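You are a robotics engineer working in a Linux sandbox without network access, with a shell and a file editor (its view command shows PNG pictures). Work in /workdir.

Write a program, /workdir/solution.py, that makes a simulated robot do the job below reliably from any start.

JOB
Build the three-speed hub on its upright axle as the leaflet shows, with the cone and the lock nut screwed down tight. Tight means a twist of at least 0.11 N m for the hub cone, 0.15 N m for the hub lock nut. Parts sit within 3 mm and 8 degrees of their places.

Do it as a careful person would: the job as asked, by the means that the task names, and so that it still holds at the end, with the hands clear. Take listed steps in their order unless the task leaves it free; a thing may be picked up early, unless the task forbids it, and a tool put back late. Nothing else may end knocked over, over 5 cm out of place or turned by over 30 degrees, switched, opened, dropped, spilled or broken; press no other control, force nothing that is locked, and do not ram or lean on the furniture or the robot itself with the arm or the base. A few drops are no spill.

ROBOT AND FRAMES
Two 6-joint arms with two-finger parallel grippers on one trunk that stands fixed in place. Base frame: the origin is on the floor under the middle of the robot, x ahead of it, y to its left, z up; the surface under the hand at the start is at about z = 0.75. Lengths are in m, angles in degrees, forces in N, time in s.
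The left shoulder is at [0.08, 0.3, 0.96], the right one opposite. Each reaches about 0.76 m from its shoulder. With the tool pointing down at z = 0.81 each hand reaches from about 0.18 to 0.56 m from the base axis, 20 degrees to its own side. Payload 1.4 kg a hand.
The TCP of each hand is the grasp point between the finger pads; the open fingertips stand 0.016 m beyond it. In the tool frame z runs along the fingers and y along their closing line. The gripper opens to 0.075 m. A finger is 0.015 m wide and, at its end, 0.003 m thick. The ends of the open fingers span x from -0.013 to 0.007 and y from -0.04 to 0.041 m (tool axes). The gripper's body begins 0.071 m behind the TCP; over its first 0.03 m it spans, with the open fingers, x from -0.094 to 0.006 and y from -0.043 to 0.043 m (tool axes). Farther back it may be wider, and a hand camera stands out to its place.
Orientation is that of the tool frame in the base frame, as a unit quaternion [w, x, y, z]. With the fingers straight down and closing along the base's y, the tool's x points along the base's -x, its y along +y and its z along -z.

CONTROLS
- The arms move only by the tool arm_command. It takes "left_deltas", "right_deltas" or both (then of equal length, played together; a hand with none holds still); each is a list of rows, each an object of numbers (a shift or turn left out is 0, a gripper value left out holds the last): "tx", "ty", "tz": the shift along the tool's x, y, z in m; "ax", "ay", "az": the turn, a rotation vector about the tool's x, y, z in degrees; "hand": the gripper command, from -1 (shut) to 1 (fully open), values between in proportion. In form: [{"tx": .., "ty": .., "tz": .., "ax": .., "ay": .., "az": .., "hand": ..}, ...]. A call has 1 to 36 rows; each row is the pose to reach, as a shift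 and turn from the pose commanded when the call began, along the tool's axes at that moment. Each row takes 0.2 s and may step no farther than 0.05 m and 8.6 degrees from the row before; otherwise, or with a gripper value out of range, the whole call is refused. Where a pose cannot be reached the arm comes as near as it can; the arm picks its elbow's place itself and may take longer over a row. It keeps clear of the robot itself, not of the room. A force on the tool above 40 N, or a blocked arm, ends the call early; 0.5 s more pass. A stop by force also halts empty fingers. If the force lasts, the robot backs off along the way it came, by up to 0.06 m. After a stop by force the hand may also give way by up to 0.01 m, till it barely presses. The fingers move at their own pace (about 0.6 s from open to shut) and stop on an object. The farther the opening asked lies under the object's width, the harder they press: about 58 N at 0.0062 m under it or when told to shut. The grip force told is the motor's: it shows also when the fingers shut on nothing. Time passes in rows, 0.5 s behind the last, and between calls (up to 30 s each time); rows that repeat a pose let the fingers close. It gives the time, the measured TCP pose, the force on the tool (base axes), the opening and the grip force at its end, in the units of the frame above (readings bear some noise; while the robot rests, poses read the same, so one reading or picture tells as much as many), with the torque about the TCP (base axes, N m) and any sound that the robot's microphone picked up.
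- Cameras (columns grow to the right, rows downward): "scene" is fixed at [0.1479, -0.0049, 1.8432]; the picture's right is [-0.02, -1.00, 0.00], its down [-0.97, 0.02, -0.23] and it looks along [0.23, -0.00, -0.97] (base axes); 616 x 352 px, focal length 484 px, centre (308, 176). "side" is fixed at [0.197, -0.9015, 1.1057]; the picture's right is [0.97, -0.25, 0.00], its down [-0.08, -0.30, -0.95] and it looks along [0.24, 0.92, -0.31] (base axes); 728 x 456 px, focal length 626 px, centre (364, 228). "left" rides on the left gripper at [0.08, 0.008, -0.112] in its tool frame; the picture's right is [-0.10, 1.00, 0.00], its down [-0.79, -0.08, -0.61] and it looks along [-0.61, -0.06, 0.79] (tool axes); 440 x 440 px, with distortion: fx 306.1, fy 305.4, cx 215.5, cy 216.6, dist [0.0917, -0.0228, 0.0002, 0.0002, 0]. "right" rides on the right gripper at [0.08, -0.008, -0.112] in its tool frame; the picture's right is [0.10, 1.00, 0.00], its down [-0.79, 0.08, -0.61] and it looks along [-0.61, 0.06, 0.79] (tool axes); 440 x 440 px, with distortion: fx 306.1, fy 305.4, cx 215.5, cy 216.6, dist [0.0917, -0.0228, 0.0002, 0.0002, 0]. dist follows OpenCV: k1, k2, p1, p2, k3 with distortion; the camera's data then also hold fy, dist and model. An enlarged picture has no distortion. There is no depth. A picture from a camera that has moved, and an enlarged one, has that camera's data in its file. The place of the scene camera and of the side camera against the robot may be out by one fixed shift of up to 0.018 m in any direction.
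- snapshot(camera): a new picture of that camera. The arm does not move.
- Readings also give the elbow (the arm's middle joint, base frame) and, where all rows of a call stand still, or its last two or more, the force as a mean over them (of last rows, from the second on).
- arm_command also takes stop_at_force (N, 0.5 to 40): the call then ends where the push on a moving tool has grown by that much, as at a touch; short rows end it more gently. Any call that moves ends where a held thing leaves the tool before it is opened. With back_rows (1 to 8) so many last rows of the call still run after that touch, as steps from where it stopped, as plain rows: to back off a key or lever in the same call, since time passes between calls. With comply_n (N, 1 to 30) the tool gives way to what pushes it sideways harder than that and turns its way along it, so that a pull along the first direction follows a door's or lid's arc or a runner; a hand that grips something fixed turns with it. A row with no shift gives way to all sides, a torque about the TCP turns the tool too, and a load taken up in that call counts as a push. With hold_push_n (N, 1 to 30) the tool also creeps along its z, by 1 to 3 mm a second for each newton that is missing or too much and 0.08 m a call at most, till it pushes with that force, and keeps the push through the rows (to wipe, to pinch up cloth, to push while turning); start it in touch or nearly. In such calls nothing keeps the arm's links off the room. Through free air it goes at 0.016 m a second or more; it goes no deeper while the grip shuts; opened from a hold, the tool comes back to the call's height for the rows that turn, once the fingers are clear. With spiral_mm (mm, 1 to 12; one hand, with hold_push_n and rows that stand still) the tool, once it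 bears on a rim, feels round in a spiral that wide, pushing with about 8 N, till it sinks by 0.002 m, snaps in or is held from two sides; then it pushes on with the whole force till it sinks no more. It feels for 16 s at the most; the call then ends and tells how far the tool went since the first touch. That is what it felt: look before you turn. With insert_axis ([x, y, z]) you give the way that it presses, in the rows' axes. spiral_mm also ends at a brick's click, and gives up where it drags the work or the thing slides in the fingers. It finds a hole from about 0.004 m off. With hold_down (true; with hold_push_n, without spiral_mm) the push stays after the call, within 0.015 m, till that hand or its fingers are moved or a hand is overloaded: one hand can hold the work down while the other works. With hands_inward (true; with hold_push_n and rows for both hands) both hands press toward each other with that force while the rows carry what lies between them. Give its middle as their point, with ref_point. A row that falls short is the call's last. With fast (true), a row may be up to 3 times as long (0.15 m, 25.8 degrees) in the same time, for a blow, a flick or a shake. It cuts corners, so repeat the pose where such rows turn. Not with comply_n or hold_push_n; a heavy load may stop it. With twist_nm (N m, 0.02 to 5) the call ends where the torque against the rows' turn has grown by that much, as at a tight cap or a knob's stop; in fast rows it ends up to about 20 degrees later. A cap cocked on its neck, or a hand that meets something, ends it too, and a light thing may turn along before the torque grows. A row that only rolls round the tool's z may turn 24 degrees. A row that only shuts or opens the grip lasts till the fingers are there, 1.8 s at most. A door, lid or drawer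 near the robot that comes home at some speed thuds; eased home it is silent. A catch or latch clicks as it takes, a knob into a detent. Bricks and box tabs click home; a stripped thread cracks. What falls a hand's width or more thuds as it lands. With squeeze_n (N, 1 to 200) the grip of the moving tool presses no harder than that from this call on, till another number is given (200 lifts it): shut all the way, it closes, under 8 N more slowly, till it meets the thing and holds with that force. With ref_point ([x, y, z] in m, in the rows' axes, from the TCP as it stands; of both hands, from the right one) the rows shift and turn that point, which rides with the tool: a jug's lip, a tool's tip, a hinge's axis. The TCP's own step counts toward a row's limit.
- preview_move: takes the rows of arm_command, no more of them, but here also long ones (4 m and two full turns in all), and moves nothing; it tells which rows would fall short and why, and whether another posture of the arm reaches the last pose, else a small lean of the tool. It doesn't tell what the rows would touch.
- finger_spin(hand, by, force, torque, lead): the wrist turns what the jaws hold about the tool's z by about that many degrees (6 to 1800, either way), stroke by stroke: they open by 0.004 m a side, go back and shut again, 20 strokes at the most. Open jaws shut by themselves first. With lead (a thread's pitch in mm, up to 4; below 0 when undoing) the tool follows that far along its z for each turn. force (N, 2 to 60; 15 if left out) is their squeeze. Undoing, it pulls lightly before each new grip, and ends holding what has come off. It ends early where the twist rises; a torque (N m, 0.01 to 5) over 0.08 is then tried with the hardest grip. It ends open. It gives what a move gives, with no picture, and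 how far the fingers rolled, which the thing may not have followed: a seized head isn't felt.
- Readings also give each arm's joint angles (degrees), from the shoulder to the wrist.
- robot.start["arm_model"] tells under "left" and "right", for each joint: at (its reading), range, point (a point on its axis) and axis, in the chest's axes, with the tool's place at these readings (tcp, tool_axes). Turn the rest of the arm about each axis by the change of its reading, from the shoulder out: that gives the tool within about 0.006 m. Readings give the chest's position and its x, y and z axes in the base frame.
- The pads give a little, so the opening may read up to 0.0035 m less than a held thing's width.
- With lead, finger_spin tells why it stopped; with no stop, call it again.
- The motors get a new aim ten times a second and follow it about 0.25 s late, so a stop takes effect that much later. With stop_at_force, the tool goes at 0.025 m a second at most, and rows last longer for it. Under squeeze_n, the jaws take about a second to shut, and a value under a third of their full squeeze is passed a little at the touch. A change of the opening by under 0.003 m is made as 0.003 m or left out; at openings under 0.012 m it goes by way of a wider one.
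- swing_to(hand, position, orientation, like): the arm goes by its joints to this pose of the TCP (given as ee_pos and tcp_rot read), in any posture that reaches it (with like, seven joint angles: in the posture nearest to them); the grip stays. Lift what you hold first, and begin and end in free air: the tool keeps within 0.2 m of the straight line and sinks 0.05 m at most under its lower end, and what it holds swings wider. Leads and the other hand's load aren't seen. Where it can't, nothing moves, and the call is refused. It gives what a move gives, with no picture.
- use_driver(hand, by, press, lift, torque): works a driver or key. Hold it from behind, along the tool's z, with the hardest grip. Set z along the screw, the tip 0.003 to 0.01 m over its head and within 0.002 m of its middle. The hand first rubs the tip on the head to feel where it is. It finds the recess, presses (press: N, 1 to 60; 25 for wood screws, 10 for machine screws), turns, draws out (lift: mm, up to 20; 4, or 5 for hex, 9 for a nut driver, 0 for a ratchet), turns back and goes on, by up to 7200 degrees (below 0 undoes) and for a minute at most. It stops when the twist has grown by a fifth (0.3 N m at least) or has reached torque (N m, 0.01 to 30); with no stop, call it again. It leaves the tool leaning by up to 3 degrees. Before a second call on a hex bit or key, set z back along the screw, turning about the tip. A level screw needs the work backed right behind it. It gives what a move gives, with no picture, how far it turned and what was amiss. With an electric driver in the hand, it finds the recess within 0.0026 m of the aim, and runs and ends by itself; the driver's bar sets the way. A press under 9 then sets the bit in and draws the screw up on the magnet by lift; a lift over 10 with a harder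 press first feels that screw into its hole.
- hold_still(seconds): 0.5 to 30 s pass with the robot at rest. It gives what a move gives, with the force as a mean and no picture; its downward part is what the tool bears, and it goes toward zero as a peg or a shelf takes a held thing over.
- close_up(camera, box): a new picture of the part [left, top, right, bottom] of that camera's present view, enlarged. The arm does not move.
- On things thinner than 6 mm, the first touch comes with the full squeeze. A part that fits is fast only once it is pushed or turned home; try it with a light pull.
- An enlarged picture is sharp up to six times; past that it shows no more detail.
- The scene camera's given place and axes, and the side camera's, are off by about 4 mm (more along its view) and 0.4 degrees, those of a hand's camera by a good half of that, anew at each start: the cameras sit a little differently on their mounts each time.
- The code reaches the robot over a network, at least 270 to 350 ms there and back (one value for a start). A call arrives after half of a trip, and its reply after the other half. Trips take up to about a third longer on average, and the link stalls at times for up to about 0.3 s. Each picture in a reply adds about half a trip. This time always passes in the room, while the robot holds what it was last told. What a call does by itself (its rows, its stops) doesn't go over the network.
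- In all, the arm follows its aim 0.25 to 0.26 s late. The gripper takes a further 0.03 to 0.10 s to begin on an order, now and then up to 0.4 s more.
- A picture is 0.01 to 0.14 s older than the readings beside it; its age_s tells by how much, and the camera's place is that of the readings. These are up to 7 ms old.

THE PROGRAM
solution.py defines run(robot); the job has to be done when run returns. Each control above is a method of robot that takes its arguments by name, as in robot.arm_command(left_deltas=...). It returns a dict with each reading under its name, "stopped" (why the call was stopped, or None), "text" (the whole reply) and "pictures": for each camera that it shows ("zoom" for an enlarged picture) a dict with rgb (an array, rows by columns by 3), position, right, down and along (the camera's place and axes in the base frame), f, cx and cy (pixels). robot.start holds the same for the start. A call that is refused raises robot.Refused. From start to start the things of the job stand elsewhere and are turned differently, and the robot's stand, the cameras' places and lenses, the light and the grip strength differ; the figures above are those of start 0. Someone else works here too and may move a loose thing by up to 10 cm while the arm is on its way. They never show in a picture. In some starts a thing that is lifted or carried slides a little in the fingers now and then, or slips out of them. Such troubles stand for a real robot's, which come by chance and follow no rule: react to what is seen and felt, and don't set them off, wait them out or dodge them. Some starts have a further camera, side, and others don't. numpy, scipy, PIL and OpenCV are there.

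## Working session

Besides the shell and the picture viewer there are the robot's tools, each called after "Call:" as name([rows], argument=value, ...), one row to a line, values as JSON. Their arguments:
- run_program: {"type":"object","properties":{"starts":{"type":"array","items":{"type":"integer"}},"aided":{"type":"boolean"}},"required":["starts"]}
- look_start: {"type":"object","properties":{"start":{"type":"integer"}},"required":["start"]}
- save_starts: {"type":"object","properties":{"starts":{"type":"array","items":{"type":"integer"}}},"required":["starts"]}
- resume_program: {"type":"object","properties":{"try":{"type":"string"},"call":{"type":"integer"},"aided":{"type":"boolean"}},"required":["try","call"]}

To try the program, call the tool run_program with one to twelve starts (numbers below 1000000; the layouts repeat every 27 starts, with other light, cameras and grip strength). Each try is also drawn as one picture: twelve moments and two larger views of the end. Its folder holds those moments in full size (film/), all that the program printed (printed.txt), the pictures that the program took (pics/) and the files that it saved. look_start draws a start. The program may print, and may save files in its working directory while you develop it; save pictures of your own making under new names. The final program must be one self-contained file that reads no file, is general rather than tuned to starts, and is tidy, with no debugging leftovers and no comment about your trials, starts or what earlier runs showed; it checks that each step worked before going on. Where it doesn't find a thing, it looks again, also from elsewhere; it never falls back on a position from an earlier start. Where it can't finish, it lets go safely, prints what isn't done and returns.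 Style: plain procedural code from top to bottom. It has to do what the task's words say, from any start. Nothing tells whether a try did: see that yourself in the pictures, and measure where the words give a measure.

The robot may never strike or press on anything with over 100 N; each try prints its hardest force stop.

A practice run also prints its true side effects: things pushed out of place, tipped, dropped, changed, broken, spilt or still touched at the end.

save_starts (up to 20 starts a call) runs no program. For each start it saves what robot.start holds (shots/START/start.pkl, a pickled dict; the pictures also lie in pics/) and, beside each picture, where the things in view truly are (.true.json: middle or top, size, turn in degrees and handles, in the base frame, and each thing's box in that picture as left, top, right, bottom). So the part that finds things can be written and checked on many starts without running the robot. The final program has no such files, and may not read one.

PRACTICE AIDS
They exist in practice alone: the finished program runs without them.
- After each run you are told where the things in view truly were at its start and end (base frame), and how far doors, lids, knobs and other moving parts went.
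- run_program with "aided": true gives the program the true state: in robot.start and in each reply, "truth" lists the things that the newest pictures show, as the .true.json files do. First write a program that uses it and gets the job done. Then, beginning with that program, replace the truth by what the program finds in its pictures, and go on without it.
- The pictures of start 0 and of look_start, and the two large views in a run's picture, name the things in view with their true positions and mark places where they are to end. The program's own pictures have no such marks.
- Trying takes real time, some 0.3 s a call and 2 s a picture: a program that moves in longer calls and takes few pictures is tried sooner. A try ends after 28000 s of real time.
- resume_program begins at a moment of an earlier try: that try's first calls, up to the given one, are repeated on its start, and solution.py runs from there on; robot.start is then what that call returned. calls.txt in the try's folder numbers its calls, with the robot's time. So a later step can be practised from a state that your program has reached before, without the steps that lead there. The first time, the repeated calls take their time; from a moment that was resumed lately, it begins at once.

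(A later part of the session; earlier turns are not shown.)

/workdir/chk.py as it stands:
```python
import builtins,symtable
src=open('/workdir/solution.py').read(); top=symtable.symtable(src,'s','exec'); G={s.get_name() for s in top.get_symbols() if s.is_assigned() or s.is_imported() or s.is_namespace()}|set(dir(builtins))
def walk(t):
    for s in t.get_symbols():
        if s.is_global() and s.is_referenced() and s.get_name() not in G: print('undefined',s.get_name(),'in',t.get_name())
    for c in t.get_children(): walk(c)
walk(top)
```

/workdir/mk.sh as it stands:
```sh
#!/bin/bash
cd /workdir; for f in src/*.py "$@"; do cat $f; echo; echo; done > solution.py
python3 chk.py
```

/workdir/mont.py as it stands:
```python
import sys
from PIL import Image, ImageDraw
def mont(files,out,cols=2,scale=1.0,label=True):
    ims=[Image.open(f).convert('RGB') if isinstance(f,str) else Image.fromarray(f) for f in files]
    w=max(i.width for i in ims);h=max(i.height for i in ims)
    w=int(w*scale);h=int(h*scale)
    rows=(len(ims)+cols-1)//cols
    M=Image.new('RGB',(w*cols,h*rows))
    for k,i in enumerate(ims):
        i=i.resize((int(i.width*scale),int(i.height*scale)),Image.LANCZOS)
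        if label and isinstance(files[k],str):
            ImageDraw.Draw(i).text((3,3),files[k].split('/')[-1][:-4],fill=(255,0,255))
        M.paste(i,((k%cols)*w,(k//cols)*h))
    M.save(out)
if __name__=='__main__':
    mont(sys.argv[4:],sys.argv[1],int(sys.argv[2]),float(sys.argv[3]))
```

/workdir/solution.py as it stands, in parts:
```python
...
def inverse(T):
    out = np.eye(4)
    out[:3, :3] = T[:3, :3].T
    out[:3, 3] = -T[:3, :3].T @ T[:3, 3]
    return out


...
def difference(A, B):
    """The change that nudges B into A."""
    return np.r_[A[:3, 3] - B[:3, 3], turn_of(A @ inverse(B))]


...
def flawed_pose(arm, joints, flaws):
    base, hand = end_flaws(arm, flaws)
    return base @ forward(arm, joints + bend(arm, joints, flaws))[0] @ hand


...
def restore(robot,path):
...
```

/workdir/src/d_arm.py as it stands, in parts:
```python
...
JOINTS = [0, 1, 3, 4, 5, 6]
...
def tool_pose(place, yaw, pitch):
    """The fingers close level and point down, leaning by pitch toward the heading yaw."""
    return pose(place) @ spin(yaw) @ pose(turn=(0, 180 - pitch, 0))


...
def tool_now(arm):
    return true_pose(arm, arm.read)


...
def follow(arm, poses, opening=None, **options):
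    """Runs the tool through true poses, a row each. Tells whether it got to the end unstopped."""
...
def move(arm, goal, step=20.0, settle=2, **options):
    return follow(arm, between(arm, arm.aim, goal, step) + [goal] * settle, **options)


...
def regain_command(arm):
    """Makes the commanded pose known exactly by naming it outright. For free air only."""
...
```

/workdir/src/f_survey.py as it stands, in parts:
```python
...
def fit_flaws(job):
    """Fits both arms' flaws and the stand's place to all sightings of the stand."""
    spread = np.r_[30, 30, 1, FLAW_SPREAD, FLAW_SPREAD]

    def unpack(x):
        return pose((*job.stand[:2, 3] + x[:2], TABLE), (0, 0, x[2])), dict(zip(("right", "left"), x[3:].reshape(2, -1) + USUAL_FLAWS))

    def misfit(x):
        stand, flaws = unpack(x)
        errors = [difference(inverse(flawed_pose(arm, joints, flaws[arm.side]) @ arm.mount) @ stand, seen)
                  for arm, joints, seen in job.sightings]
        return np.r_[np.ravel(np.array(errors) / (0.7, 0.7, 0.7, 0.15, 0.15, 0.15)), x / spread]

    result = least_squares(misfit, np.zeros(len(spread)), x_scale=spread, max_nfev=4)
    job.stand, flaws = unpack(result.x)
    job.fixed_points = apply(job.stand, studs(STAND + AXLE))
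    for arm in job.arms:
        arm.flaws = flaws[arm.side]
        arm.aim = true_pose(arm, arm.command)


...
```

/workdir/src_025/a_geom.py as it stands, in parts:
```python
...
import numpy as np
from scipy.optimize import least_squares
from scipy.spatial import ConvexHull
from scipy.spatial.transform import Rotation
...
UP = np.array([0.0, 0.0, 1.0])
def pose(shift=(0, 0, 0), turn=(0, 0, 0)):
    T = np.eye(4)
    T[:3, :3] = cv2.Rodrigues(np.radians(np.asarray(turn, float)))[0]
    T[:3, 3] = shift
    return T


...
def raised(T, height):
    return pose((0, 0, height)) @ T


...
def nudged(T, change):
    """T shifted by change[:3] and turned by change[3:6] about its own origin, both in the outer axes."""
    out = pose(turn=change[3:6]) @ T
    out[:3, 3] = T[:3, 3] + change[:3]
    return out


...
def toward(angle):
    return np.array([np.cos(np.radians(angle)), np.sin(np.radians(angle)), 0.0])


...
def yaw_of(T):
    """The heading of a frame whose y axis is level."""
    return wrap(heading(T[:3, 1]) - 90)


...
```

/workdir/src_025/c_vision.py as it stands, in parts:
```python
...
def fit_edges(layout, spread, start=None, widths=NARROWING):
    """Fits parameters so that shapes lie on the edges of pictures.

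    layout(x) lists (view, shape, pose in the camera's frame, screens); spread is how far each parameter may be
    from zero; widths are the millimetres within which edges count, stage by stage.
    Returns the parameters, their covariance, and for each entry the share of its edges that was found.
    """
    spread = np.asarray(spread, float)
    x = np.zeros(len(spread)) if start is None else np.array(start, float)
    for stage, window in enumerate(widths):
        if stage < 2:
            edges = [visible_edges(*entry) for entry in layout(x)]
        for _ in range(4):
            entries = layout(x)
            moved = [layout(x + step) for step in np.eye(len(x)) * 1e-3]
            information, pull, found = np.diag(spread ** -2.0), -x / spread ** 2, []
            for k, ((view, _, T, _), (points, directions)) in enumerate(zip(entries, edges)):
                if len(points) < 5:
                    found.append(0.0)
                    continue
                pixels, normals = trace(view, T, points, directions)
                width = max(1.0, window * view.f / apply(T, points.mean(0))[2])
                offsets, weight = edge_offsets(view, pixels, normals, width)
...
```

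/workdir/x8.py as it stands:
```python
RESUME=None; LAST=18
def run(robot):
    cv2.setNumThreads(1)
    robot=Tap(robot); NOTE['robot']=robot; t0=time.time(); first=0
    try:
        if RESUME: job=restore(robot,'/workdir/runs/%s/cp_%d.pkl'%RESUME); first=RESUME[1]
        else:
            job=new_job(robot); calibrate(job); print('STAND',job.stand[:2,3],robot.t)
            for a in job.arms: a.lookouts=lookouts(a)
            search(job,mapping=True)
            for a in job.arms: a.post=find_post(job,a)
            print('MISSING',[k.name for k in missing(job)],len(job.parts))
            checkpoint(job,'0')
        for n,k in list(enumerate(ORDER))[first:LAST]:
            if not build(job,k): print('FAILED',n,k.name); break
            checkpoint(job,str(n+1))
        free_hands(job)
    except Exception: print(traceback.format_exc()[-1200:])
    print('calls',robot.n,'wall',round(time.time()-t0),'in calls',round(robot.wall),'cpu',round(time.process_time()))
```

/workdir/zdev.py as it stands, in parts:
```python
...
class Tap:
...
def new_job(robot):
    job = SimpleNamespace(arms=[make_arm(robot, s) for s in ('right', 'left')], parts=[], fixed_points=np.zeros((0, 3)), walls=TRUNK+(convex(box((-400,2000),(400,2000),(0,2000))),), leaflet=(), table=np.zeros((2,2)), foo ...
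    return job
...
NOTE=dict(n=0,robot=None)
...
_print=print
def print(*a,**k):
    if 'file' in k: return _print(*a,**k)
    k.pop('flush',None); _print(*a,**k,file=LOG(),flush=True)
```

```bash
cd /workdir/runs/027_start36 && python3 ../../mont.py /workdir/tmp/a.png 3 0.65 n1479_measure.jpg n1484_measure.jpg n1489_measure.jpg n1500_hub.jpg n1501_hub.jpg n1506_hub.jpg; awk '/WAY lock nut/{p=1} p' log.txt | grep -v "steer\|anchor" | cut -c1-170 | tail -32
```

```text
1783 2479 hub lock nut [-0.5 -0.26 146.26 0.33 -38.41] [1.28 -1.5 -1.59] [0.81 0.23]
1786 2486 grip 16.3 27.9 [-0.05, 0.0, -0.04]
1787 2492 stroke -119.33 [0.13, 0.07, 0.12] [2.1, 0.9, 1.1] 16.3 [-0.39 -0.68 -0.64 0.39 0.1 0.43] None
1789 2493 hub lock nut [-0.39 -0.24 145.92 0.38 -157.96] [1.02 -1.41 -1.43] [0.75 0.19]
1791 2500 grip 16.0 27.6 [0.01, -0.12, 0.0]
1792 2505 stroke -120.3 [0.23, -0.12, 0.04] [-6.7, -8.6, -0.1] 16.0 [0.8 -2.32 0.36 0.03 -0.2 -0.09] None
1794 2507 hub lock nut [-0.36 -0.22 145.55 0.25 81.49] [1.39 -1.74 -1.22] [0.79 0.23]
1797 2515 grip 16.0 27.5 [-0.04, 0.0, -0.06]
1798 2519 stroke -119.62 [0.21, -0.1, 0.09] [-7.1, -8.9, 0.4] 16.0 [0.09 -1.65 2.06 0.19 -0.02 0.02] None
1800 2520 hub lock nut [-0.37 -0.2 145.32 0.36 -38.54] [1.47 -1.4 -1.41] [0.8 0.23]
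1802 2527 grip 16.0 33.7 [0.02, -0.02, -0.07]
1803 2533 stroke -119.52 [0.01, 0.1, 0.05] [5.6, 3.7, 1.7] 16.0 [1.61 -1.86 1.28 0.06 0.08 0.24] None
1805 2535 hub lock nut [-0.41 -0.22 144.95 0.25 -158.24] [1.44 -1.72 -1.26] [0.79 0.26]
1808 2543 grip 16.0 33.8 [-0.13, 0.03, -0.04]
1809 2548 stroke -119.64 [0.23, 0.06, 0.13] [-9.2, -11.6, 0.6] 16.0 [0.43 -1.65 -0.03 0.2 0.14 0.25] None
1811 2549 hub lock nut [-0.39 -0.23 144.63 0.15 81.69] [1.4 -1.58 -1.54] [0.77 0.27]
1813 2556 grip 16.0 34.4 [-0.09, 0.07, -0.01]
1814 2562 stroke -119.96 [0.26, -0.17, 0.07] [-7.2, -9.9, -0.3] 16.0 [1.26 -2.31 0.51 0.07 -0.09 -0.1] None
1816 2563 hub lock nut [-0.41 -0.12 144.4 0.31 -38.72] [1.11 -1.47 -1.34] [0.79 0.27]
1819 2571 grip 16.0 27.9 [0.02, -0.15, -0.04]
   [call 1820 arm_command] stopped=stopped in row 11 (right hand): the torque grew by the amount asked; the commanded pose is now the measured one []
1820 2577 stroke -71.42 [0.14, -0.08, 0.04] [0.6, 0.9, 1.0] 16.0 [0. 0. 0. 0. 0. 0.] stopped in row 11 (right hand): the torque grew by the amount asked; the commanded po
1822 2578 hub lock nut [-0.17 -0.06 144.16 0.2 -109.95] [2.34 0.36 -2.07] [0.83 0.25]
1824 2584 grip 16.0 28.7 [-0.09, 0.01, 0.03]
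   [call 1825 arm_command] stopped=stopped in row 3 (right hand): the torque grew by the amount asked; the commanded pose is now the measured one []
1825 2585 stroke -5.01 [0.08, -0.08, -0.15] [-3.9, -2.2, -1.9] 16.0 [0. 0. 0. 0. 0. 0.] stopped in row 3 (right hand): the torque grew by the amount asked; the commanded 
1827 2586 hub lock nut [-0.08 -0.22 144.16 0.34 -115.66] [1.7 1.18 -2.19] [0.88 0.2]
1828 2588 adrift right True [0.01 0.31 -0.37 -0.16 0.03 -0.]
1838 2603 hub lock nut [0.01 -0.12 148.21 0.18 -116.58] [-0.33 0.08 -0.45] [0.76 0.62]
1839 2603 hub lock nut [-0.14 -0.04 148.24 0.29 -115.79] [0.12 -0.03 -0.18] [0.73 0.5]
CHECKPOINT 18 call 1839 t 2603.4
calls 1843 wall 3045 in calls 2851 cpu 148
```

View /workdir/tmp/a.png

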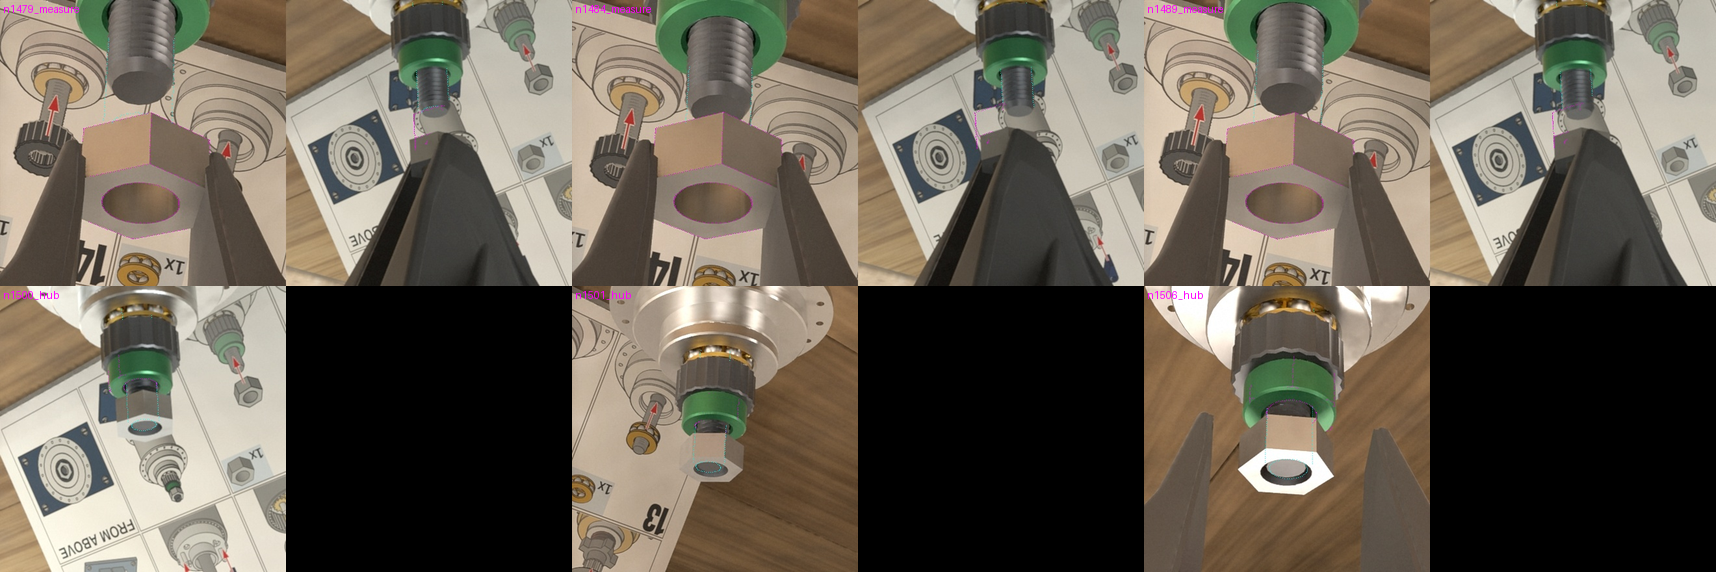

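```bash
cd /workdir && cat > t44.py <<'E'
import re,sys,glob,numpy as np
np.set_printoptions(precision=1,suppress=True,linewidth=200)
for f in sorted(glob.glob(f'runs/{sys.argv[1]}_start*/log.txt')):
    out={'left':[],'right':[]}; cur=None
    for l in open(f):
        m=re.match(r'\d+ \d+ WAY (.*?) (left|right) (\d+)',l)
        if m: cur=[m[1],np.zeros(3)]; out[m[2]].append(cur)
        if cur and ' measure ' in l:
            cur[1]+=np.array([float(q) for q in l.split('[')[1].split(']')[0].split()])[6:9]
    print(f.split('/')[1],*[f"{s[0]}: "+' '.join('%d,%d,%d'%tuple(np.round(b)) for k,b in out[s] if b.any()) for s in out])
E
python3 t44.py 027
```

```text
027_start1 l: 1,-1,0 -2,-1,0 0,-2,-2 -5,2,1 0,-1,-1 0,-1,0 0,0,1 0,1,1 r: 0,0,0 1,0,0 0,1,0 -1,0,1 0,0,0 -2,2,0 0,0,0 0,1,1 0,0,1 1,1,0
027_start2 l: -1,0,0 0,-1,0 1,-1,-2 0,-1,0 r: -1,2,-1 -1,2,0
027_start30 l: 0,1,0 1,-1,-1 -1,0,0 0,-1,-1 1,-1,0 -1,-1,0 -1,-1,0 0,0,0 -1,-1,1 r: 1,0,0 1,0,0 0,2,0 0,-1,1 0,0,0 -1,1,1 1,0,0 0,0,0 1,0,0
027_start31 l: -1,-1,0 1,0,-1 r: 1,3,-1
027_start32 l: 2,0,-1 -1,-1,0 2,0,-2 3,-2,-1 1,1,0 1,1,0 0,1,0 1,-1,-1 -2,-2,0 1,-1,0 r: -1,1,1 -1,2,0 -1,1,0 -1,2,1 -2,2,1 -1,3,1 -1,0,1 0,1,0 0,1,0
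027_start34 l: 0,-1,0 -1,-1,0 1,-1,-1 0,-1,-1 0,0,0 0,-1,0 0,0,0 0,1,1 0,0,0 -2,0,1 0,-1,0 r: -1,2,0 -1,2,1 -1,1,0 -1,1,1 -2,2,0 1,0,0 0,1,1
027_start35 l: 0,-2,0 -2,-1,0 -2,-1,0 0,-2,-1 0,-2,0 0,-1,0 1,0,0 r: 1,0,-1 0,0,0 0,2,-1 1,1,0 -1,1,0 1,0,-1 1,0,0 -1,2,0 1,1,0 0,0,0 1,0,0
027_start36 l: -3,2,0 -4,1,0 -3,1,0 2,0,-2 0,1,-2 -2,2,0 -3,0,-1 -2,1,0 -4,0,0 -3,1,0 -2,0,-1 r: -12,-6,-10 3,0,3 3,3,2 4,1,-6 4,1,-5 0,4,2 -10,-3,-4 -1,1,-6 2,2,2 1,2,-6
027_start6 l: -1,0,0 -1,0,1 0,-1,0 2,0,-1 0,1,0 1,0,0 0,1,0 1,1,0 -2,-1,0 1,0,0 r: 1,0,0 -2,1,1 0,1,1 1,0,0 -1,2,0 -1,2,1 1,0,0 -2,1,2 -1,2,1
```

```bash
cd /workdir && cat > t45.py <<'E'
exec(open('solution.py').read())
import builtins,glob,sys; print=builtins.print
np.set_printoptions(precision=1,suppress=True,linewidth=220)
class R: pass
for f in sorted(glob.glob(f'runs/{sys.argv[1]}_start*/cp_0.pkl')):
    job=restore(R(),f)
    for arm in job.arms:
        E=np.array([difference(inverse(flawed_pose(a,j,a.flaws)@a.mount)@job.stand,s) for a,j,s in job.sightings if a is arm])
        print(f.split('/')[1][4:],arm.side[0],len(E),np.abs(E).max(0),'mount',difference(arm.mount,arm.stated_mount),'fl',arm.flaws[:8],arm.flaws[8:11],arm.flaws[13:16])
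E
python3 t45.py 027; grep anchor runs/027_start36/log.txt | cut -c1-100 | head -12
```

```text
start1 r 7 [1.1 0.7 0.7 0.2 0.2 0.1] mount [-0.5 -0.8  3.7  0.   0.1 -0.1] fl [-0.2 -0.7  0.4  1.3 -0.2 -1.1  0.9  0.8] [ 0.5 -1.3  1.1] [ 0.5 -0.3  3.1]
start1 l 7 [0.9 0.6 0.9 0.1 0.2 0.1] mount [-2.7  0.7  4.4 -0.   0.1 -0. ] fl [0.4 0.  0.1 0.5 0.1 4.3 1.1 0.8] [-0.5  1.4  1.3] [1.6 0.8 3.1]
start2 r 7 [1.2 0.6 0.5 0.2 0.1 0.1] mount [-1.2  1.  -1.3  0.   0.2  0. ] fl [ 1.5 -0.7 -0.1 -2.4  1.2  1.8  1.   0.9] [-2.1 -0.5  0.9] [ 1.9 -0.7  2. ]
start2 l 7 [0.8 0.7 0.4 0.1 0.1 0.1] mount [ 0.2  1.6 -1.3 -0.1  0.1  0. ] fl [-0.6 -0.3  0.6  1.6  1.3  0.   0.9  0.8] [2.1 0.5 1.3] [0.9 0.  2.6]
start30 r 7 [1.  0.4 0.6 0.2 0.1 0.2] mount [-4.1  4.2  1.   0.   0.2 -0. ] fl [-1.3 -0.4  0.3  2.6 -0.8 -0.9  0.8  0.8] [2.2 0.1 0.1] [ 1.3 -0.7  2.7]
start30 l 7 [1.1 0.6 0.5 0.1 0.2 0.1] mount [ 2.2 -1.7 -2.2  0.2  0.2 -0.1] fl [ 1.2  0.3  0.2 -1.6  0.2  0.   1.   0.9] [-2.2 -0.1  1.8] [1.7 0.6 2.3]
start31 r 7 [1.4 0.5 0.6 0.2 0.2 0.1] mount [ 1.6 -0.9 -2.   0.1  0.2 -0. ] fl [-0.9 -0.4  0.1  2.4 -0.4  1.3  0.8  0.8] [ 1.5 -1.4 -0.2] [ 1.7 -0.8  2.9]
start31 l 7 [0.8 0.7 0.3 0.2 0.1 0.1] mount [-1.2 -0.   0.2 -0.   0.   0.1] fl [ 0.6 -0.3  0.  -0.5 -0.7 -0.1  0.9  0.9] [-1.5  1.4  1.4] [1.7 0.2 1.9]
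start32 r 7 [1.6 0.5 0.8 0.1 0.2 0.1] mount [-1.  -0.1  1.6  0.1  0.1 -0.1] fl [ 0.2 -0.6  0.2  0.5  0.3  1.9  1.   0.9] [-0.8 -3.  -0.3] [ 1.8 -0.1  2.5]
start32 l 7 [1.2 0.6 0.5 0.2 0.1 0.1] mount [-2.5  1.8  0.5  0.1  0.1 -0.1] fl [-0.9 -0.3  0.1  1.5 -2.6  2.   0.9  0.8] [ 0.8  3.  -0.3] [1.4 0.  2.5]
start34 r 7 [1.3 0.5 0.8 0.1 0.2 0.1] mount [-4.7 -0.3  2.3  0.1  0.  -0.1] fl [ 0.1 -0.3  0.1  0.9  1.1 -4.6  1.   0.9] [-0.4 -0.2  0.3] [ 0.6 -0.   3.1]
start34 l 7 [0.9 0.6 0.3 0.1 0.1 0.1] mount [ 1.6  1.6 -3.   0.1  0.1 -0.1] fl [-0.7 -0.3  0.3 -0.  -3.1  2.3  0.9  0.8] [0.4 0.2 1.6] [1.1 0.3 2.2]
start35 r 7 [1.1 0.6 0.5 0.1 0.2 0.1] mount [-4.8  2.1  6.  -0.  -0.   0.1] fl [-0.2 -0.3 -0.2 -0.9 -1.1  2.8  1.   0.9] [-0.4 -1.3  2. ] [ 1.3 -0.8  1.9]
start35 l 7 [1.  0.6 0.4 0.1 0.1 0.1] mount [-0.  -1.  -2.8  0.1  0.  -0.1] fl [-0.7 -0.3  0.2 -0.8 -1.4 -0.9  1.   0.9] [0.4 1.3 1.2] [2.2 0.4 2. ]
start36 r 7 [1.6 2.1 2.9 0.4 0.3 0.3] mount [-0.6 -2.7  3.3  0.   0.2 -0. ] fl [-1.4  0.4 -0.1  3.8  1.2  0.4  1.   1. ] [3.4 1.  1.6] [ 0.8 -0.2  2.6]
start36 l 7 [1.4 1.9 2.1 0.2 0.4 0.3] mount [-2.4 -0.3 -1.9 -0.1  0.2  0. ] fl [ 2.8 -0.9 -0.4 -3.3  3.4 -0.5  1.   1. ] [-3.4 -1.  -0.4] [ 1.6 -0.3  2.2]
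start6 r 7 [0.8 0.5 0.9 0.2 0.1 0.1] mount [ 0.2 -3.   0.2 -0.1  0.   0. ] fl [-1.6 -0.2  0.3  0.3 -0.1  1.1  0.9  0.8] [ 2.2 -0.2  1.1] [1.1 0.8 2.6]
start6 l 7 [1.2 0.6 0.3 0.1 0.1 0.1] mount [-0.1 -0.7 -1.4  0.2  0.2 -0.1] fl [ 0.8 -0.5 -0.  -3.6 -0.8 -1.4  1.1  0.8] [-2.2  0.2  1.8] [ 1.2 -0.5  2.1]
126 180 anchor right stand 0.82 [0.51 -0.05 2.39 -0.14 -0.09 -0.12]
158 214 anchor left stand 0.79 [-1.75 1.63 -2.9 0.1 0.27 -0.12]
192 269 anchor right stand 0.81 [0. 1.68 2.27 -0.04 -0.12 0.08]
230 309 anchor left stand 0.76 [-1.42 1.76 -3.17 0.06 0.23 -0.1]
286 376 anchor left stand 0.75 [-0.98 2.09 -3.22 0.05 0.22 -0.03]
315 418 anchor left stand 0.76 [-1.94 0.49 -2.98 0.09 0.16 -0.23]
391 510 anchor right stand 0.82 [0.42 0.32 2.63 -0.17 -0.12 -0.05]
442 578 anchor right stand 0.81 [-0.22 1.15 2.27 -0.13 -0.08 0.03]
488 624 anchor left stand 0.77 [-1.19 1.77 -2.97 0.06 0.22 -0.09]
534 678 anchor left stand 0.76 [-1.39 1.94 -3.06 0.07 0.23 -0.06]
606 759 anchor left stand 0.76 [-1.42 1.7 -2.84 0.09 0.21 -0.06]
651 811 anchor left stand 0.77 [-1.11 1.98 -2.58 0.05 0.2 -0.05]
```

```bash
cd /workdir && cp -r src src_027 && python3 - <<'E'
import re
p='src/f_survey.py'; s=open(p).read()
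s=s.replace('''    result = least_squares(misfit, np.zeros(len(spread)), x_scale=spread, max_nfev=4)
    job.stand, flaws = unpack(result.x)
''','''    x = np.zeros(len(spread))
    for _ in range(3):
        now = misfit(x)
        slopes = np.array([misfit(x + step) - now for step in np.diag(spread) * 0.01]).T / 0.01
        x -= spread * np.linalg.lstsq(slopes, now, rcond=None)[0]
    job.stand, flaws = unpack(x)
''')
open(p,'w').write(s)
p='src/a_geom.py'; s=open(p).read()
s=s.replace("from scipy.optimize import least_squares\n","")
open(p,'w').write(s)
E
grep -n least_squares src/*; ./mk.sh zdev.py x8.py; sed -i 's/    job=restore(R(),f)/    job=restore(R(),f); s0=job.stand; t=time.time(); fit_flaws(job); print(difference(job.stand,s0),round(time.time()-t,2))/' t45.py; python3 t45.py 027 | cut -c1-200 | tail -12
```

```text
[-0.  0.  0.  0.  0. -0.] 0.5
start34 r 7 [1.3 0.5 0.8 0.1 0.2 0.1] mount [-4.7 -0.3  2.3  0.1  0.  -0.1] fl [ 0.1 -0.3  0.1  0.9  1.1 -4.6  1.   0.9] [-0.4 -0.2  0.3] [ 0.6 -0.   3.1]
start34 l 7 [0.9 0.6 0.3 0.1 0.1 0.1] mount [ 1.6  1.6 -3.   0.1  0.1 -0.1] fl [-0.7 -0.3  0.3 -0.  -3.1  2.3  0.9  0.8] [0.4 0.2 1.6] [1.1 0.3 2.2]
[-0. -0.  0.  0.  0. -0.] 0.51
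start35 r 7 [1.1 0.6 0.5 0.1 0.2 0.1] mount [-4.8  2.1  6.  -0.  -0.   0.1] fl [-0.2 -0.3 -0.2 -0.9 -1.1  2.8  1.   0.9] [-0.4 -1.3  2. ] [ 1.3 -0.8  1.9]
start35 l 7 [1.  0.6 0.4 0.1 0.1 0.1] mount [-0.  -1.  -2.8  0.1  0.  -0.1] fl [-0.7 -0.3  0.2 -0.8 -1.4 -0.9  1.   0.9] [0.4 1.3 1.2] [2.3 0.4 2. ]
[ 0.3 -5.3  0.   0.   0.  -1. ] 0.51
start36 r 7 [1.1 1.1 0.7 0.2 0.1 0.1] mount [-0.6 -2.7  3.3  0.   0.2 -0. ] fl [-2.2 -0.5  0.   4.8  0.8  0.8  0.8  0.8] [4.9 1.9 0. ] [ 0.6 -0.3  3.3]
start36 l 7 [1.5 0.8 0.6 0.1 0.1 0.1] mount [-2.4 -0.3 -1.9 -0.1  0.2  0. ] fl [ 3.5 -0.1 -0.3 -4.3  3.9 -1.1  1.2  0.9] [-4.9 -1.8  2.5] [0.9 0.5 2. ]
[-0.  0.  0.  0.  0.  0.] 0.53
start6 r 7 [0.9 0.5 0.9 0.2 0.1 0.1] mount [ 0.2 -3.   0.2 -0.1  0.   0. ] fl [-1.6 -0.2  0.3  0.3 -0.1  1.1  1.   0.8] [ 2.2 -0.2  1.1] [1.1 0.8 2.6]
start6 l 7 [1.2 0.5 0.3 0.1 0.1 0.1] mount [-0.1 -0.7 -1.4  0.2  0.2 -0.1] fl [ 0.8 -0.5 -0.  -3.6 -0.8 -1.4  1.1  0.8] [-2.2  0.2  1.8] [ 1.2 -0.5  2.1]
```

```bash
cd /workdir && awk '/WAY pawl plate/{p=1} /CHECKPOINT 11/{p=0} p' runs/027_start6/log.txt | cut -c1-200 | sed -n 18,48p
```

```text
712 907 line up [0.51 0.16 2.02 0.29 -0.43 -0.15]
715 911 steer [0.4 0.1 2.] [-1. 0.1 -1.7] [-0.9 -0.1 -1.5] [0.9 0.5 0.8 0.3 -0.4 -0.]
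717 911 measure [-0. -0. 0. -0. 0. -0. 0.6 -0.4 -0.1 0.2 0.3 -0.2] [0.7 0.39 0.74 0.82]
717 911 line up [1.18 0.55 0.92 0.31 -0.49 -0.15]
721 916 lower 155.9 [-0.2 -0.6 160.5 0.5] [-0.3 0.2 158.1 2.2] [0.1 0. 157.3 0.8] [-0.1 0.2 155.5 -1.5]
724 920 lower 106 [0. 0.4 123.8 1.6] [0.4 0.9 107.3 0.9] [0.6 0.8 105.1 0.7]
726 920 measure [-0. -0. 0. 0. 0. 0.1 0.1 0.5 0.5 0.3 0.5 -0.2 -0. 0.3 -0.1 0. -0.1 -0.1] [0.68 0.49 0.67 0.77 0.88 0.55]
726 920 line up [0.48 -0.66 -3.24 -0.23 0.16 -0.25]
729 925 steer [0.5 -0.6 -3.2] [0.8 0.5 0.5] [0.8 -0. 2.1] [0.2 0.4 1.1 -0.3 0.2 -0.1]
731 925 measure [-0. -0. 0. 0. 0. 0. -0.6 0.6 -0.4 0.2 0.5 -0.2 -0. -0. 0. 0. 0. -0.1] [0.69 0.58 0.63 0.77 0.78 0.52]
731 925 line up [0.59 -0.6 1.39 -0.14 -0.02 -0.32]
734 929 steer [0.6 -0.5 1.4] [-0.5 -0.8 -0.3] [-0.5 -0.7 -0.2] [-0.7 -0.1 -0.2 -0.1 -0. -0.3]
736 929 measure [0. 0. -0. -0. 0. -0. -0.5 0.6 0. -0.1 0.3 -0.1 -0.2 -0.3 0. 0.1 0. -0.9] [0.68 0.56 0.75 0.75 0.55 0.48]
736 929 line up [-0.05 -0.91 -0.17 -0.11 0.04 -1.17]
739 933 steer [-0.1 -0.8 -0.2] [1.5 0.9 2.] [1. 0.2 1.] [-0.9 -1. -1.8 -0.2 0. -0.2]
741 933 measure [0. 0. 0. 0. -0. 0. 0. 0.1 -0.2 0.2 0.5 -0.2 0.1 0.3 -0.1 -0. -0. 1.] [0.68 0.5 0.57 0.78 0.71 0.59]
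741 933 line up [-0.89 -1.21 -1.86 -0.33 -0.04 0.57]
744 938 steer [-0.9 -1.2 -1.8] [0. -1.8 -1.3] [-0.3 1. 0.1] [0.7 0.9 1.8 0. -0.1 0.3]
746 938 measure [-0. -0. 0. -0. 0. 0.1 0.3 -0.2 -0.2 0.2 0.5 -0.2 0.2 0.2 0.1 -0. 0. 0.7] [0.68 0.6 0.41 0.76 0.79 0.52]
746 938 line up [0.49 1.81 2.24 0.1 -0.14 1.04]
749 942 steer [0.5 1.7 2.2] [-0.4 1.5 1.4] [-0.5 -0.9 -1.5] [-0.9 0.1 -1.4 0.3 0.2 -0.2]
751 942 measure [0. 0. -0. -0. -0. -0. 0.2 -0.5 0.2 0.3 0.5 -0.3 -0.1 -0. -0.2 0.1 0. -0.8] [0.69 0.53 0.6 0.79 0.74 0.6]
751 942 line up [-1.6 0.74 -1.5 0.23 0.23 -0.85]
754 946 steer [-1.6 0.7 -1.5] [0.3 1.3 1.7] [0.8 0.8 1.7] [-0.1 0.2 0.2 -0.1 -0.1 -0.3]
756 946 measure [0. 0. -0. 0. -0. 0. 0.1 -0.3 0.2 -0.1 0.3 -0.4 -0.1 -0. 0.1 -0.3 -0.2 1.8] [0.68 0.62 0.44 0.77 0.79 0.43]
756 946 line up [-1.29 0.25 -1.8 -0.18 0.13 1.48]
759 951 steer [-1.2 0.2 -1.8] [-1.5 -1.3 -4.3] [0.3 -0.1 -1.7] [0.7 0.2 -0.1 -0.1 -0.1 -0.3]
761 951 measure [-0. -0. 0. -0. -0. -0.1 0.5 -0.4 0.1 0.3 0.4 -0.1 0.1 -0.1 0.1 -0. 0. -0.9] [0.69 0.53 0.72 0.74 0.79 0.51]
761 951 line up [1.5 0.07 1.17 0.08 -0.22 -1.16]
764 955 steer [1.4 0.1 1.1] [1.2 0.4 1.3] [0. -0.6 0.8] [-0.4 -1.3 -0.6 0. -0.1 -0.6]
766 955 measure [0. 0. -0. 0. 0. 0. -0.4 0.7 0.2 0.5 0.4 0.1 0.1 0. 0.2 0.1 0.2 -0.6] [0.69 0.65 0.74 0.76 0.56 0.56]
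```

```bash
cd /workdir && cat > x10.py <<'E'
def run(robot):
    cv2.setNumThreads(1)
    robot=Tap(robot); NOTE['robot']=robot
    job=new_job(robot); rng=np.random.default_rng(1)
    arm=job.arms[0]
    arm.aim = pose((0, 0, 80)) @ arm.aim; regain_command(arm)
    base=tool_pose((440,-130,940),22,45)
    move(arm,base,30)
    rec=[]
    def err(g): return difference(g,tool_now(arm))[:3]
    def J(): return np.array(arm.reply['right_joint angles'])[JOINTS]
    def come(aim,side,up,n):
        s=toward(yaw_of(aim)+90)
        rows=[pose(s*side+UP*up)@aim]*2+[pose(s*side*max(0,1-2*k/n)+UP*up*(1-k/n))@aim for k in range(1,n+1)]
        follow(arm,rows)
    def dither(aim):
        s=toward(yaw_of(aim)+90); f=toward(yaw_of(aim))
        follow(arm,[pose(a*(s*.7+UP+f*.3))@aim for a in (4,4,-3.2,-3.2,2.4,2.4,-1.6,-1.6,.8,.8,0)])
    for name,fn in (('plain',lambda a:move(arm,a,4,0)),('come7',lambda a:come(a,4,7,4)),('come10',lambda a:come(a,7,10,4)),('dither',dither)):
        E=[];D=[];t=robot.t
        for k in range(8):
            g=pose(rng.normal(0,1.5,3))@base
            e=[]
            for i in range(3):
                fn(nudged(arm.aim,np.r_[err(g),0,0,0])); e.append(err(g))
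            E.append(e); p=tool_now(arm); d=[]
            for i in range(3):
                move(arm,raised(arm.aim,-2.5),6,0); d.append(difference(tool_now(arm),p)[:3])
            D.append(d); move(arm,raised(arm.aim,14),6,0); move(arm,raised(arm.aim,-6.5),6,0)
        E=np.array(E);D=np.array(D)
        _print(name,'rms',*np.sqrt((E**2).mean(0)).round(2),'drift mean',*D.mean(0).round(1),'sd',*D.std(0).round(1),round(robot.t-t))
E
./mk.sh zdev.py x10.py
```

```text
(no output)
```

Call:
run_program(starts=[6,31,36,2])

```text
start 6: the program ran to its end; ended at 382 s after 258 calls; force stops 0; side effects: none; picture: runs/028_start6/film.png
truly, at the start (base frame, m): large hub ball cage middle [0.432, 0.305, 0.753], turned -77.0 degrees; sprocket driver middle [0.313, 0.014, 0.762], turned 10.0 degrees; brass ball ring middle [0.366, 0.253, 0.756], turned 87.0 degrees; red clutch spring middle [0.284, 0.392, 0.754], turned 100.0 degrees; sliding clutch middle [0.286, 0.185, 0.754], turned 147.0 degrees; planet carrier middle [0.32, 0.108, 0.764], turned 111.0 degrees; toothed gear ring middle [0.411, -0.172, 0.771], turned -1.0 degrees; pawl plate middle [0.402, -0.332, 0.759], turned 14.0 degrees; hub shell middle [0.519, -0.002, 0.792], turned -135.0 degrees; small hub ball cage middle [0.348, -0.259, 0.753], turned 180.0 degrees; green axle spacer middle [0.567, -0.221, 0.754], turned -161.0 degrees; planet gear middle [0.403, -0.067, 0.756], turned -25.0 degrees; planet gear middle [0.553, 0.388, 0.756], turned -40.0 degrees; planet gear middle [0.443, 0.14, 0.756], turned 110.0 degrees; blue pawl middle [0.408, -0.117, 0.755], turned -121.0 degrees; blue pawl middle [0.486, -0.425, 0.755], turned 84.0 degrees
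truly, at the end (base frame, m): large hub ball cage middle [0.432, 0.305, 0.753], turned -77.0 degrees; sprocket driver middle [0.313, 0.014, 0.762], turned 10.0 degrees; brass ball ring middle [0.366, 0.253, 0.756], turned 87.0 degrees; red clutch spring middle [0.284, 0.392, 0.754], turned 100.0 degrees; sliding clutch middle [0.286, 0.185, 0.754], turned 147.0 degrees; planet carrier middle [0.32, 0.108, 0.764], turned 111.0 degrees; toothed gear ring middle [0.411, -0.172, 0.771], turned -1.0 degrees; pawl plate middle [0.402, -0.332, 0.759], turned 14.0 degrees; hub shell middle [0.519, -0.002, 0.792], turned -135.0 degrees; small hub ball cage middle [0.348, -0.259, 0.753], turned 180.0 degrees; green axle spacer middle [0.567, -0.221, 0.754], turned -161.0 degrees; planet gear middle [0.403, -0.067, 0.756], turned -25.0 degrees; planet gear middle [0.553, 0.388, 0.756], turned -40.0 degrees; planet gear middle [0.443, 0.14, 0.756], turned 110.0 degrees; blue pawl middle [0.408, -0.117, 0.755], turned -121.0 degrees; blue pawl middle [0.486, -0.425, 0.755], turned 84.0 degrees
plain rms [1.2  0.62 2.38] [0.91 0.51 1.42] [0.76 0.75 1.4 ] drift mean [ 0.2  0.2 -0.6] [ 0.5  0.1 -1.9] [ 0.6  0.3 -3.4] sd [0.7 0.4 0.9] [1.1 0.6 1.7] [1.  0.4 1.9] 71
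come7 rms [0.7  0.62 1.04] [0.78 0.99 1.19] [0.91 0.78 1.56] drift mean [-0.  -0.  -1.9] [ 0.2 -0.1 -4.1] [ 0.1 -0.  -6.9] sd [0.5 0.2 0.8] [0.5 0.6 1. ] [0.6 0.4 0.8] 94
come10 rms [1.16 1.   1.75] [0.83 0.77 1.62] [0.55 0.55 0.81] drift mean [ 0.1 -0.1 -2. ] [ 0.  -0.  -4.7] [-0.1 -0.1 -7. ] sd [0.3 0.3 0.4] [0.6 0.2 0.3] [0.4 0.1 0.4] 94
dither rms [0.7  0.51 2.32] [0.66 0.47 1.21] [0.51 0.63 0.9 ] drift mean [ 0.2  0.1 -0.7] [ 0.5  0.2 -2.5] [ 0.7  0.1 -4.9] sd [0.2 0.3 0.4] [0.6 0.6 0.9] [0.7 0.5 1.1] 118

start 31: the program ran to its end; ended at 395 s after 258 calls; force stops 0; side effects: none; picture: runs/028_start31/film.png
truly, at the start (base frame, m): large hub ball cage middle [0.521, -0.019, 0.753], turned -146.0 degrees; sprocket driver middle [0.281, 0.369, 0.762], turned 65.0 degrees; brass ball ring middle [0.4, 0.411, 0.756], turned -141.0 degrees; red clutch spring middle [0.483, 0.205, 0.754], turned -54.0 degrees; sliding clutch middle [0.53, 0.081, 0.754], turned 172.0 degrees; planet carrier middle [0.514, 0.31, 0.764], turned 1.0 degrees; toothed gear ring middle [0.45, -0.027, 0.771], turned -49.0 degrees; pawl plate middle [0.562, 0.217, 0.759], turned 24.0 degrees; hub shell middle [0.371, -0.248, 0.792], turned -91.0 degrees; small hub ball cage middle [0.384, 0.039, 0.753], turned 85.0 degrees; green axle spacer middle [0.305, 0.021, 0.754], turned -109.0 degrees; planet gear middle [0.294, 0.25, 0.756], turned -77.0 degrees; planet gear middle [0.391, -0.098, 0.756], turned -163.0 degrees; planet gear middle [0.269, 0.303, 0.756], turned 144.0 degrees; blue pawl middle [0.365, 0.172, 0.755], turned -48.0 degrees; blue pawl middle [0.341, 0.206, 0.755], turned -46.0 degrees
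truly, at the end (base frame, m): large hub ball cage middle [0.521, -0.019, 0.753], turned -146.0 degrees; sprocket driver middle [0.281, 0.369, 0.762], turned 65.0 degrees; brass ball ring middle [0.4, 0.411, 0.756], turned -141.0 degrees; red clutch spring middle [0.483, 0.205, 0.754], turned -54.0 degrees; sliding clutch middle [0.53, 0.081, 0.754], turned 172.0 degrees; planet carrier middle [0.514, 0.31, 0.764], turned 1.0 degrees; toothed gear ring middle [0.45, -0.027, 0.771], turned -49.0 degrees; pawl plate middle [0.562, 0.217, 0.759], turned 24.0 degrees; hub shell middle [0.371, -0.248, 0.792], turned -91.0 degrees; small hub ball cage middle [0.384, 0.039, 0.753], turned 85.0 degrees; green axle spacer middle [0.305, 0.021, 0.754], turned -109.0 degrees; planet gear middle [0.294, 0.25, 0.756], turned -77.0 degrees; planet gear middle [0.391, -0.098, 0.756], turned -163.0 degrees; planet gear middle [0.269, 0.303, 0.756], turned 144.0 degrees; blue pawl middle [0.365, 0.172, 0.755], turned -48.0 degrees; blue pawl middle [0.341, 0.206, 0.755], turned -46.0 degrees
plain rms [1.11 0.57 2.34] [0.8  0.33 1.77] [0.78 0.44 1.34] drift mean [ 0.5  0.  -1.3] [ 0.8  0.5 -2.3] [ 0.7  0.3 -4.7] sd [0.5 0.7 1.5] [0.7 0.6 2.1] [0.5 0.5 2.7] 74
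come7 rms [1.09 0.75 1.08] [0.66 0.84 1.06] [0.61 0.47 1.13] drift mean [ 0.  -0.2 -2. ] [ 0.1 -0.2 -4.5] [ 0.2 -0.3 -7.1] sd [0.4 0.4 0.8] [0.4 0.6 0.8] [0.4 0.6 0.9] 97
come10 rms [0.87 0.76 1.03] [0.63 1.   0.66] [0.58 0.6  0.95] drift mean [-0.1 -0.3 -2.4] [ 0.2 -0.3 -4.9] [ 0.3 -0.2 -7.5] sd [0.5 0.7 0.6] [0.5 0.8 0.7] [0.8 0.7 0.9] 97
dither rms [1.02 0.98 2.49] [0.85 0.81 1.3 ] [0.66 1.08 1.13] drift mean [ 0.7 -0.1 -0.1] [ 0.6  0.1 -2. ] [ 0.8 -0.  -4.3] sd [0.3 0.6 0.4] [0.6 0.5 1.2] [0.5 0.6 0.8] 122

start 36: the program ran to its end; ended at 384 s after 258 calls; force stops 0; side effects: none; picture: runs/028_start36/film.png
truly, at the start (base frame, m): large hub ball cage middle [0.533, 0.025, 0.753], turned 101.0 degrees; sprocket driver middle [0.51, 0.401, 0.762], turned -131.0 degrees; brass ball ring middle [0.383, 0.272, 0.756], turned -62.0 degrees; red clutch spring middle [0.398, -0.043, 0.754], turned 31.0 degrees; sliding clutch middle [0.485, 0.09, 0.754], turned -29.0 degrees; planet carrier middle [0.306, 0.14, 0.764], turned -91.0 degrees; toothed gear ring middle [0.32, -0.048, 0.771], turned 115.0 degrees; pawl plate middle [0.511, -0.134, 0.759], turned -27.0 degrees; hub shell middle [0.576, -0.421, 0.792], turned 62.0 degrees; small hub ball cage middle [0.344, -0.263, 0.753], turned 4.0 degrees; green axle spacer middle [0.366, -0.331, 0.754], turned -35.0 degrees; planet gear middle [0.603, 0.222, 0.756], turned 173.0 degrees; planet gear middle [0.541, 0.204, 0.756], turned 42.0 degrees; blue pawl middle [0.423, -0.271, 0.755], turned -125.0 degrees; blue pawl middle [0.466, -0.078, 0.755], turned -94.0 degrees; hub cone middle [0.376, -0.142, 0.755], turned -69.0 degrees
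truly, at the end (base frame, m): large hub ball cage middle [0.533, 0.025, 0.753], turned 101.0 degrees; sprocket driver middle [0.51, 0.401, 0.762], turned -131.0 degrees; brass ball ring middle [0.383, 0.272, 0.756], turned -62.0 degrees; red clutch spring middle [0.398, -0.043, 0.754], turned 31.0 degrees; sliding clutch middle [0.485, 0.09, 0.754], turned -29.0 degrees; planet carrier middle [0.306, 0.14, 0.764], turned -91.0 degrees; toothed gear ring middle [0.32, -0.048, 0.771], turned 115.0 degrees; pawl plate middle [0.511, -0.134, 0.759], turned -27.0 degrees; hub shell middle [0.576, -0.421, 0.792], turned 62.0 degrees; small hub ball cage middle [0.344, -0.263, 0.753], turned 4.0 degrees; green axle spacer middle [0.366, -0.331, 0.754], turned -35.0 degrees; planet gear middle [0.603, 0.222, 0.756], turned 173.0 degrees; planet gear middle [0.541, 0.204, 0.756], turned 42.0 degrees; blue pawl middle [0.423, -0.271, 0.755], turned -125.0 degrees; blue pawl middle [0.466, -0.078, 0.755], turned -94.0 degrees; hub cone middle [0.376, -0.142, 0.755], turned -69.0 degrees
plain rms [0.66 0.67 2.05] [0.59 0.15 1.42] [0.89 0.36 1.1 ] drift mean [ 0.1  0.2 -1.1] [ 0.4  0.4 -2.2] [ 0.1  0.3 -4.4] sd [0.2 0.7 1.1] [0.4 0.8 1.9] [0.4 0.8 1.9] 72
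come7 rms [0.79 0.93 1.18] [0.45 0.54 0.97] [0.51 0.74 1.17] drift mean [-0.1  0.  -2.5] [ 0.3 -0.2 -4.4] [ 0.2 -0.3 -7. ] sd [0.7 0.3 0.6] [0.5 0.4 1.1] [0.4 0.5 1.3] 94
come10 rms [0.65 0.74 0.93] [0.79 0.43 0.93] [0.8  0.52 0.81] drift mean [ 0.1  0.1 -2.6] [ 0.3 -0.1 -5.2] [ 0.4 -0.2 -7.4] sd [0.3 0.4 0.6] [0.3 0.2 0.5] [0.5 0.5 0.8] 94
dither rms [0.69 0.74 2.31] [0.26 0.53 0.34] [0.5  0.56 1.08] drift mean [0.5 0.1 0. ] [ 0.3  0.2 -2.2] [ 0.3  0.1 -4.5] sd [0.4 0.3 0.4] [0.6 0.4 0.7] [0.2 0.7 0.9] 119

start 2: the program ran to its end; ended at 384 s after 258 calls; force stops 0; side effects: none; picture: runs/028_start2/film.png
truly, at the start (base frame, m): large hub ball cage middle [0.449, 0.323, 0.753], turned 81.0 degrees; sprocket driver middle [0.466, 0.151, 0.762], turned 60.0 degrees; brass ball ring middle [0.311, 0.34, 0.756], turned -134.0 degrees; red clutch spring middle [0.26, 0.01, 0.754], turned -167.0 degrees; sliding clutch middle [0.495, 0.445, 0.754], turned 40.0 degrees; planet carrier middle [0.201, 0.113, 0.764], turned -23.0 degrees; toothed gear ring middle [0.379, 0.134, 0.771], turned 19.0 degrees; pawl plate middle [0.538, -0.295, 0.759], turned 126.0 degrees; hub shell middle [0.229, -0.261, 0.792], turned 158.0 degrees; small hub ball cage middle [0.276, -0.132, 0.753], turned 40.0 degrees; green axle spacer middle [0.327, 0.045, 0.754], turned 78.0 degrees; planet gear middle [0.346, 0.21, 0.756], turned -87.0 degrees; planet gear middle [0.378, 0.357, 0.756], turned -24.0 degrees; planet gear middle [0.446, 0.368, 0.756], turned -172.0 degrees; blue pawl middle [0.318, -0.267, 0.755], turned 140.0 degrees; blue pawl middle [0.323, -0.1, 0.755], turned -112.0 degrees
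truly, at the end (base frame, m): large hub ball cage middle [0.449, 0.323, 0.753], turned 81.0 degrees; sprocket driver middle [0.466, 0.151, 0.762], turned 60.0 degrees; brass ball ring middle [0.311, 0.34, 0.756], turned -134.0 degrees; red clutch spring middle [0.26, 0.01, 0.754], turned -167.0 degrees; sliding clutch middle [0.495, 0.445, 0.754], turned 40.0 degrees; planet carrier middle [0.201, 0.113, 0.764], turned -23.0 degrees; toothed gear ring middle [0.379, 0.134, 0.771], turned 19.0 degrees; pawl plate middle [0.538, -0.295, 0.759], turned 126.0 degrees; hub shell middle [0.229, -0.261, 0.792], turned 158.0 degrees; small hub ball cage middle [0.276, -0.132, 0.753], turned 40.0 degrees; green axle spacer middle [0.327, 0.045, 0.754], turned 78.0 degrees; planet gear middle [0.346, 0.21, 0.756], turned -87.0 degrees; planet gear middle [0.378, 0.357, 0.756], turned -24.0 degrees; planet gear middle [0.446, 0.368, 0.756], turned -172.0 degrees; blue pawl middle [0.318, -0.267, 0.755], turned 140.0 degrees; blue pawl middle [0.323, -0.1, 0.755], turned -112.0 degrees
plain rms [0.85 0.53 1.88] [0.84 0.42 1.27] [0.55 0.64 0.8 ] drift mean [ 0.4  0.  -0.5] [ 0.7  0.1 -2.1] [ 0.7  0.1 -4.5] sd [0.8 0.8 0.7] [1.1 0.7 1.1] [0.8 0.8 1.4] 71
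come7 rms [0.81 0.42 1.24] [0.66 0.56 1.34] [0.77 0.57 1.36] drift mean [ 0.1 -0.1 -1.7] [ 0.3  0.1 -4.1] [ 0.3 -0.2 -6.6] sd [0.4 0.4 0.8] [0.6 0.7 0.8] [0.6 0.5 0.7] 94
come10 rms [0.62 0.53 1.18] [0.56 0.5  0.82] [0.62 0.88 0.95] drift mean [ 0.4 -0.5 -1.9] [ 0.5 -0.7 -4.2] [ 0.3 -0.5 -7.1] sd [0.4 0.5 0.6] [0.2 0.3 0.6] [0.5 0.5 0.5] 94
dither rms [0.85 0.62 2.21] [0.7  0.42 1.07] [0.91 0.64 1.41] drift mean [ 0.5  0.3 -0.3] [ 0.5  0.2 -2.3] [ 0.6  0.1 -4.6] sd [0.8 0.7 0.7] [0.9 0.3 0.7] [0.4 0.5 0.8] 118
```

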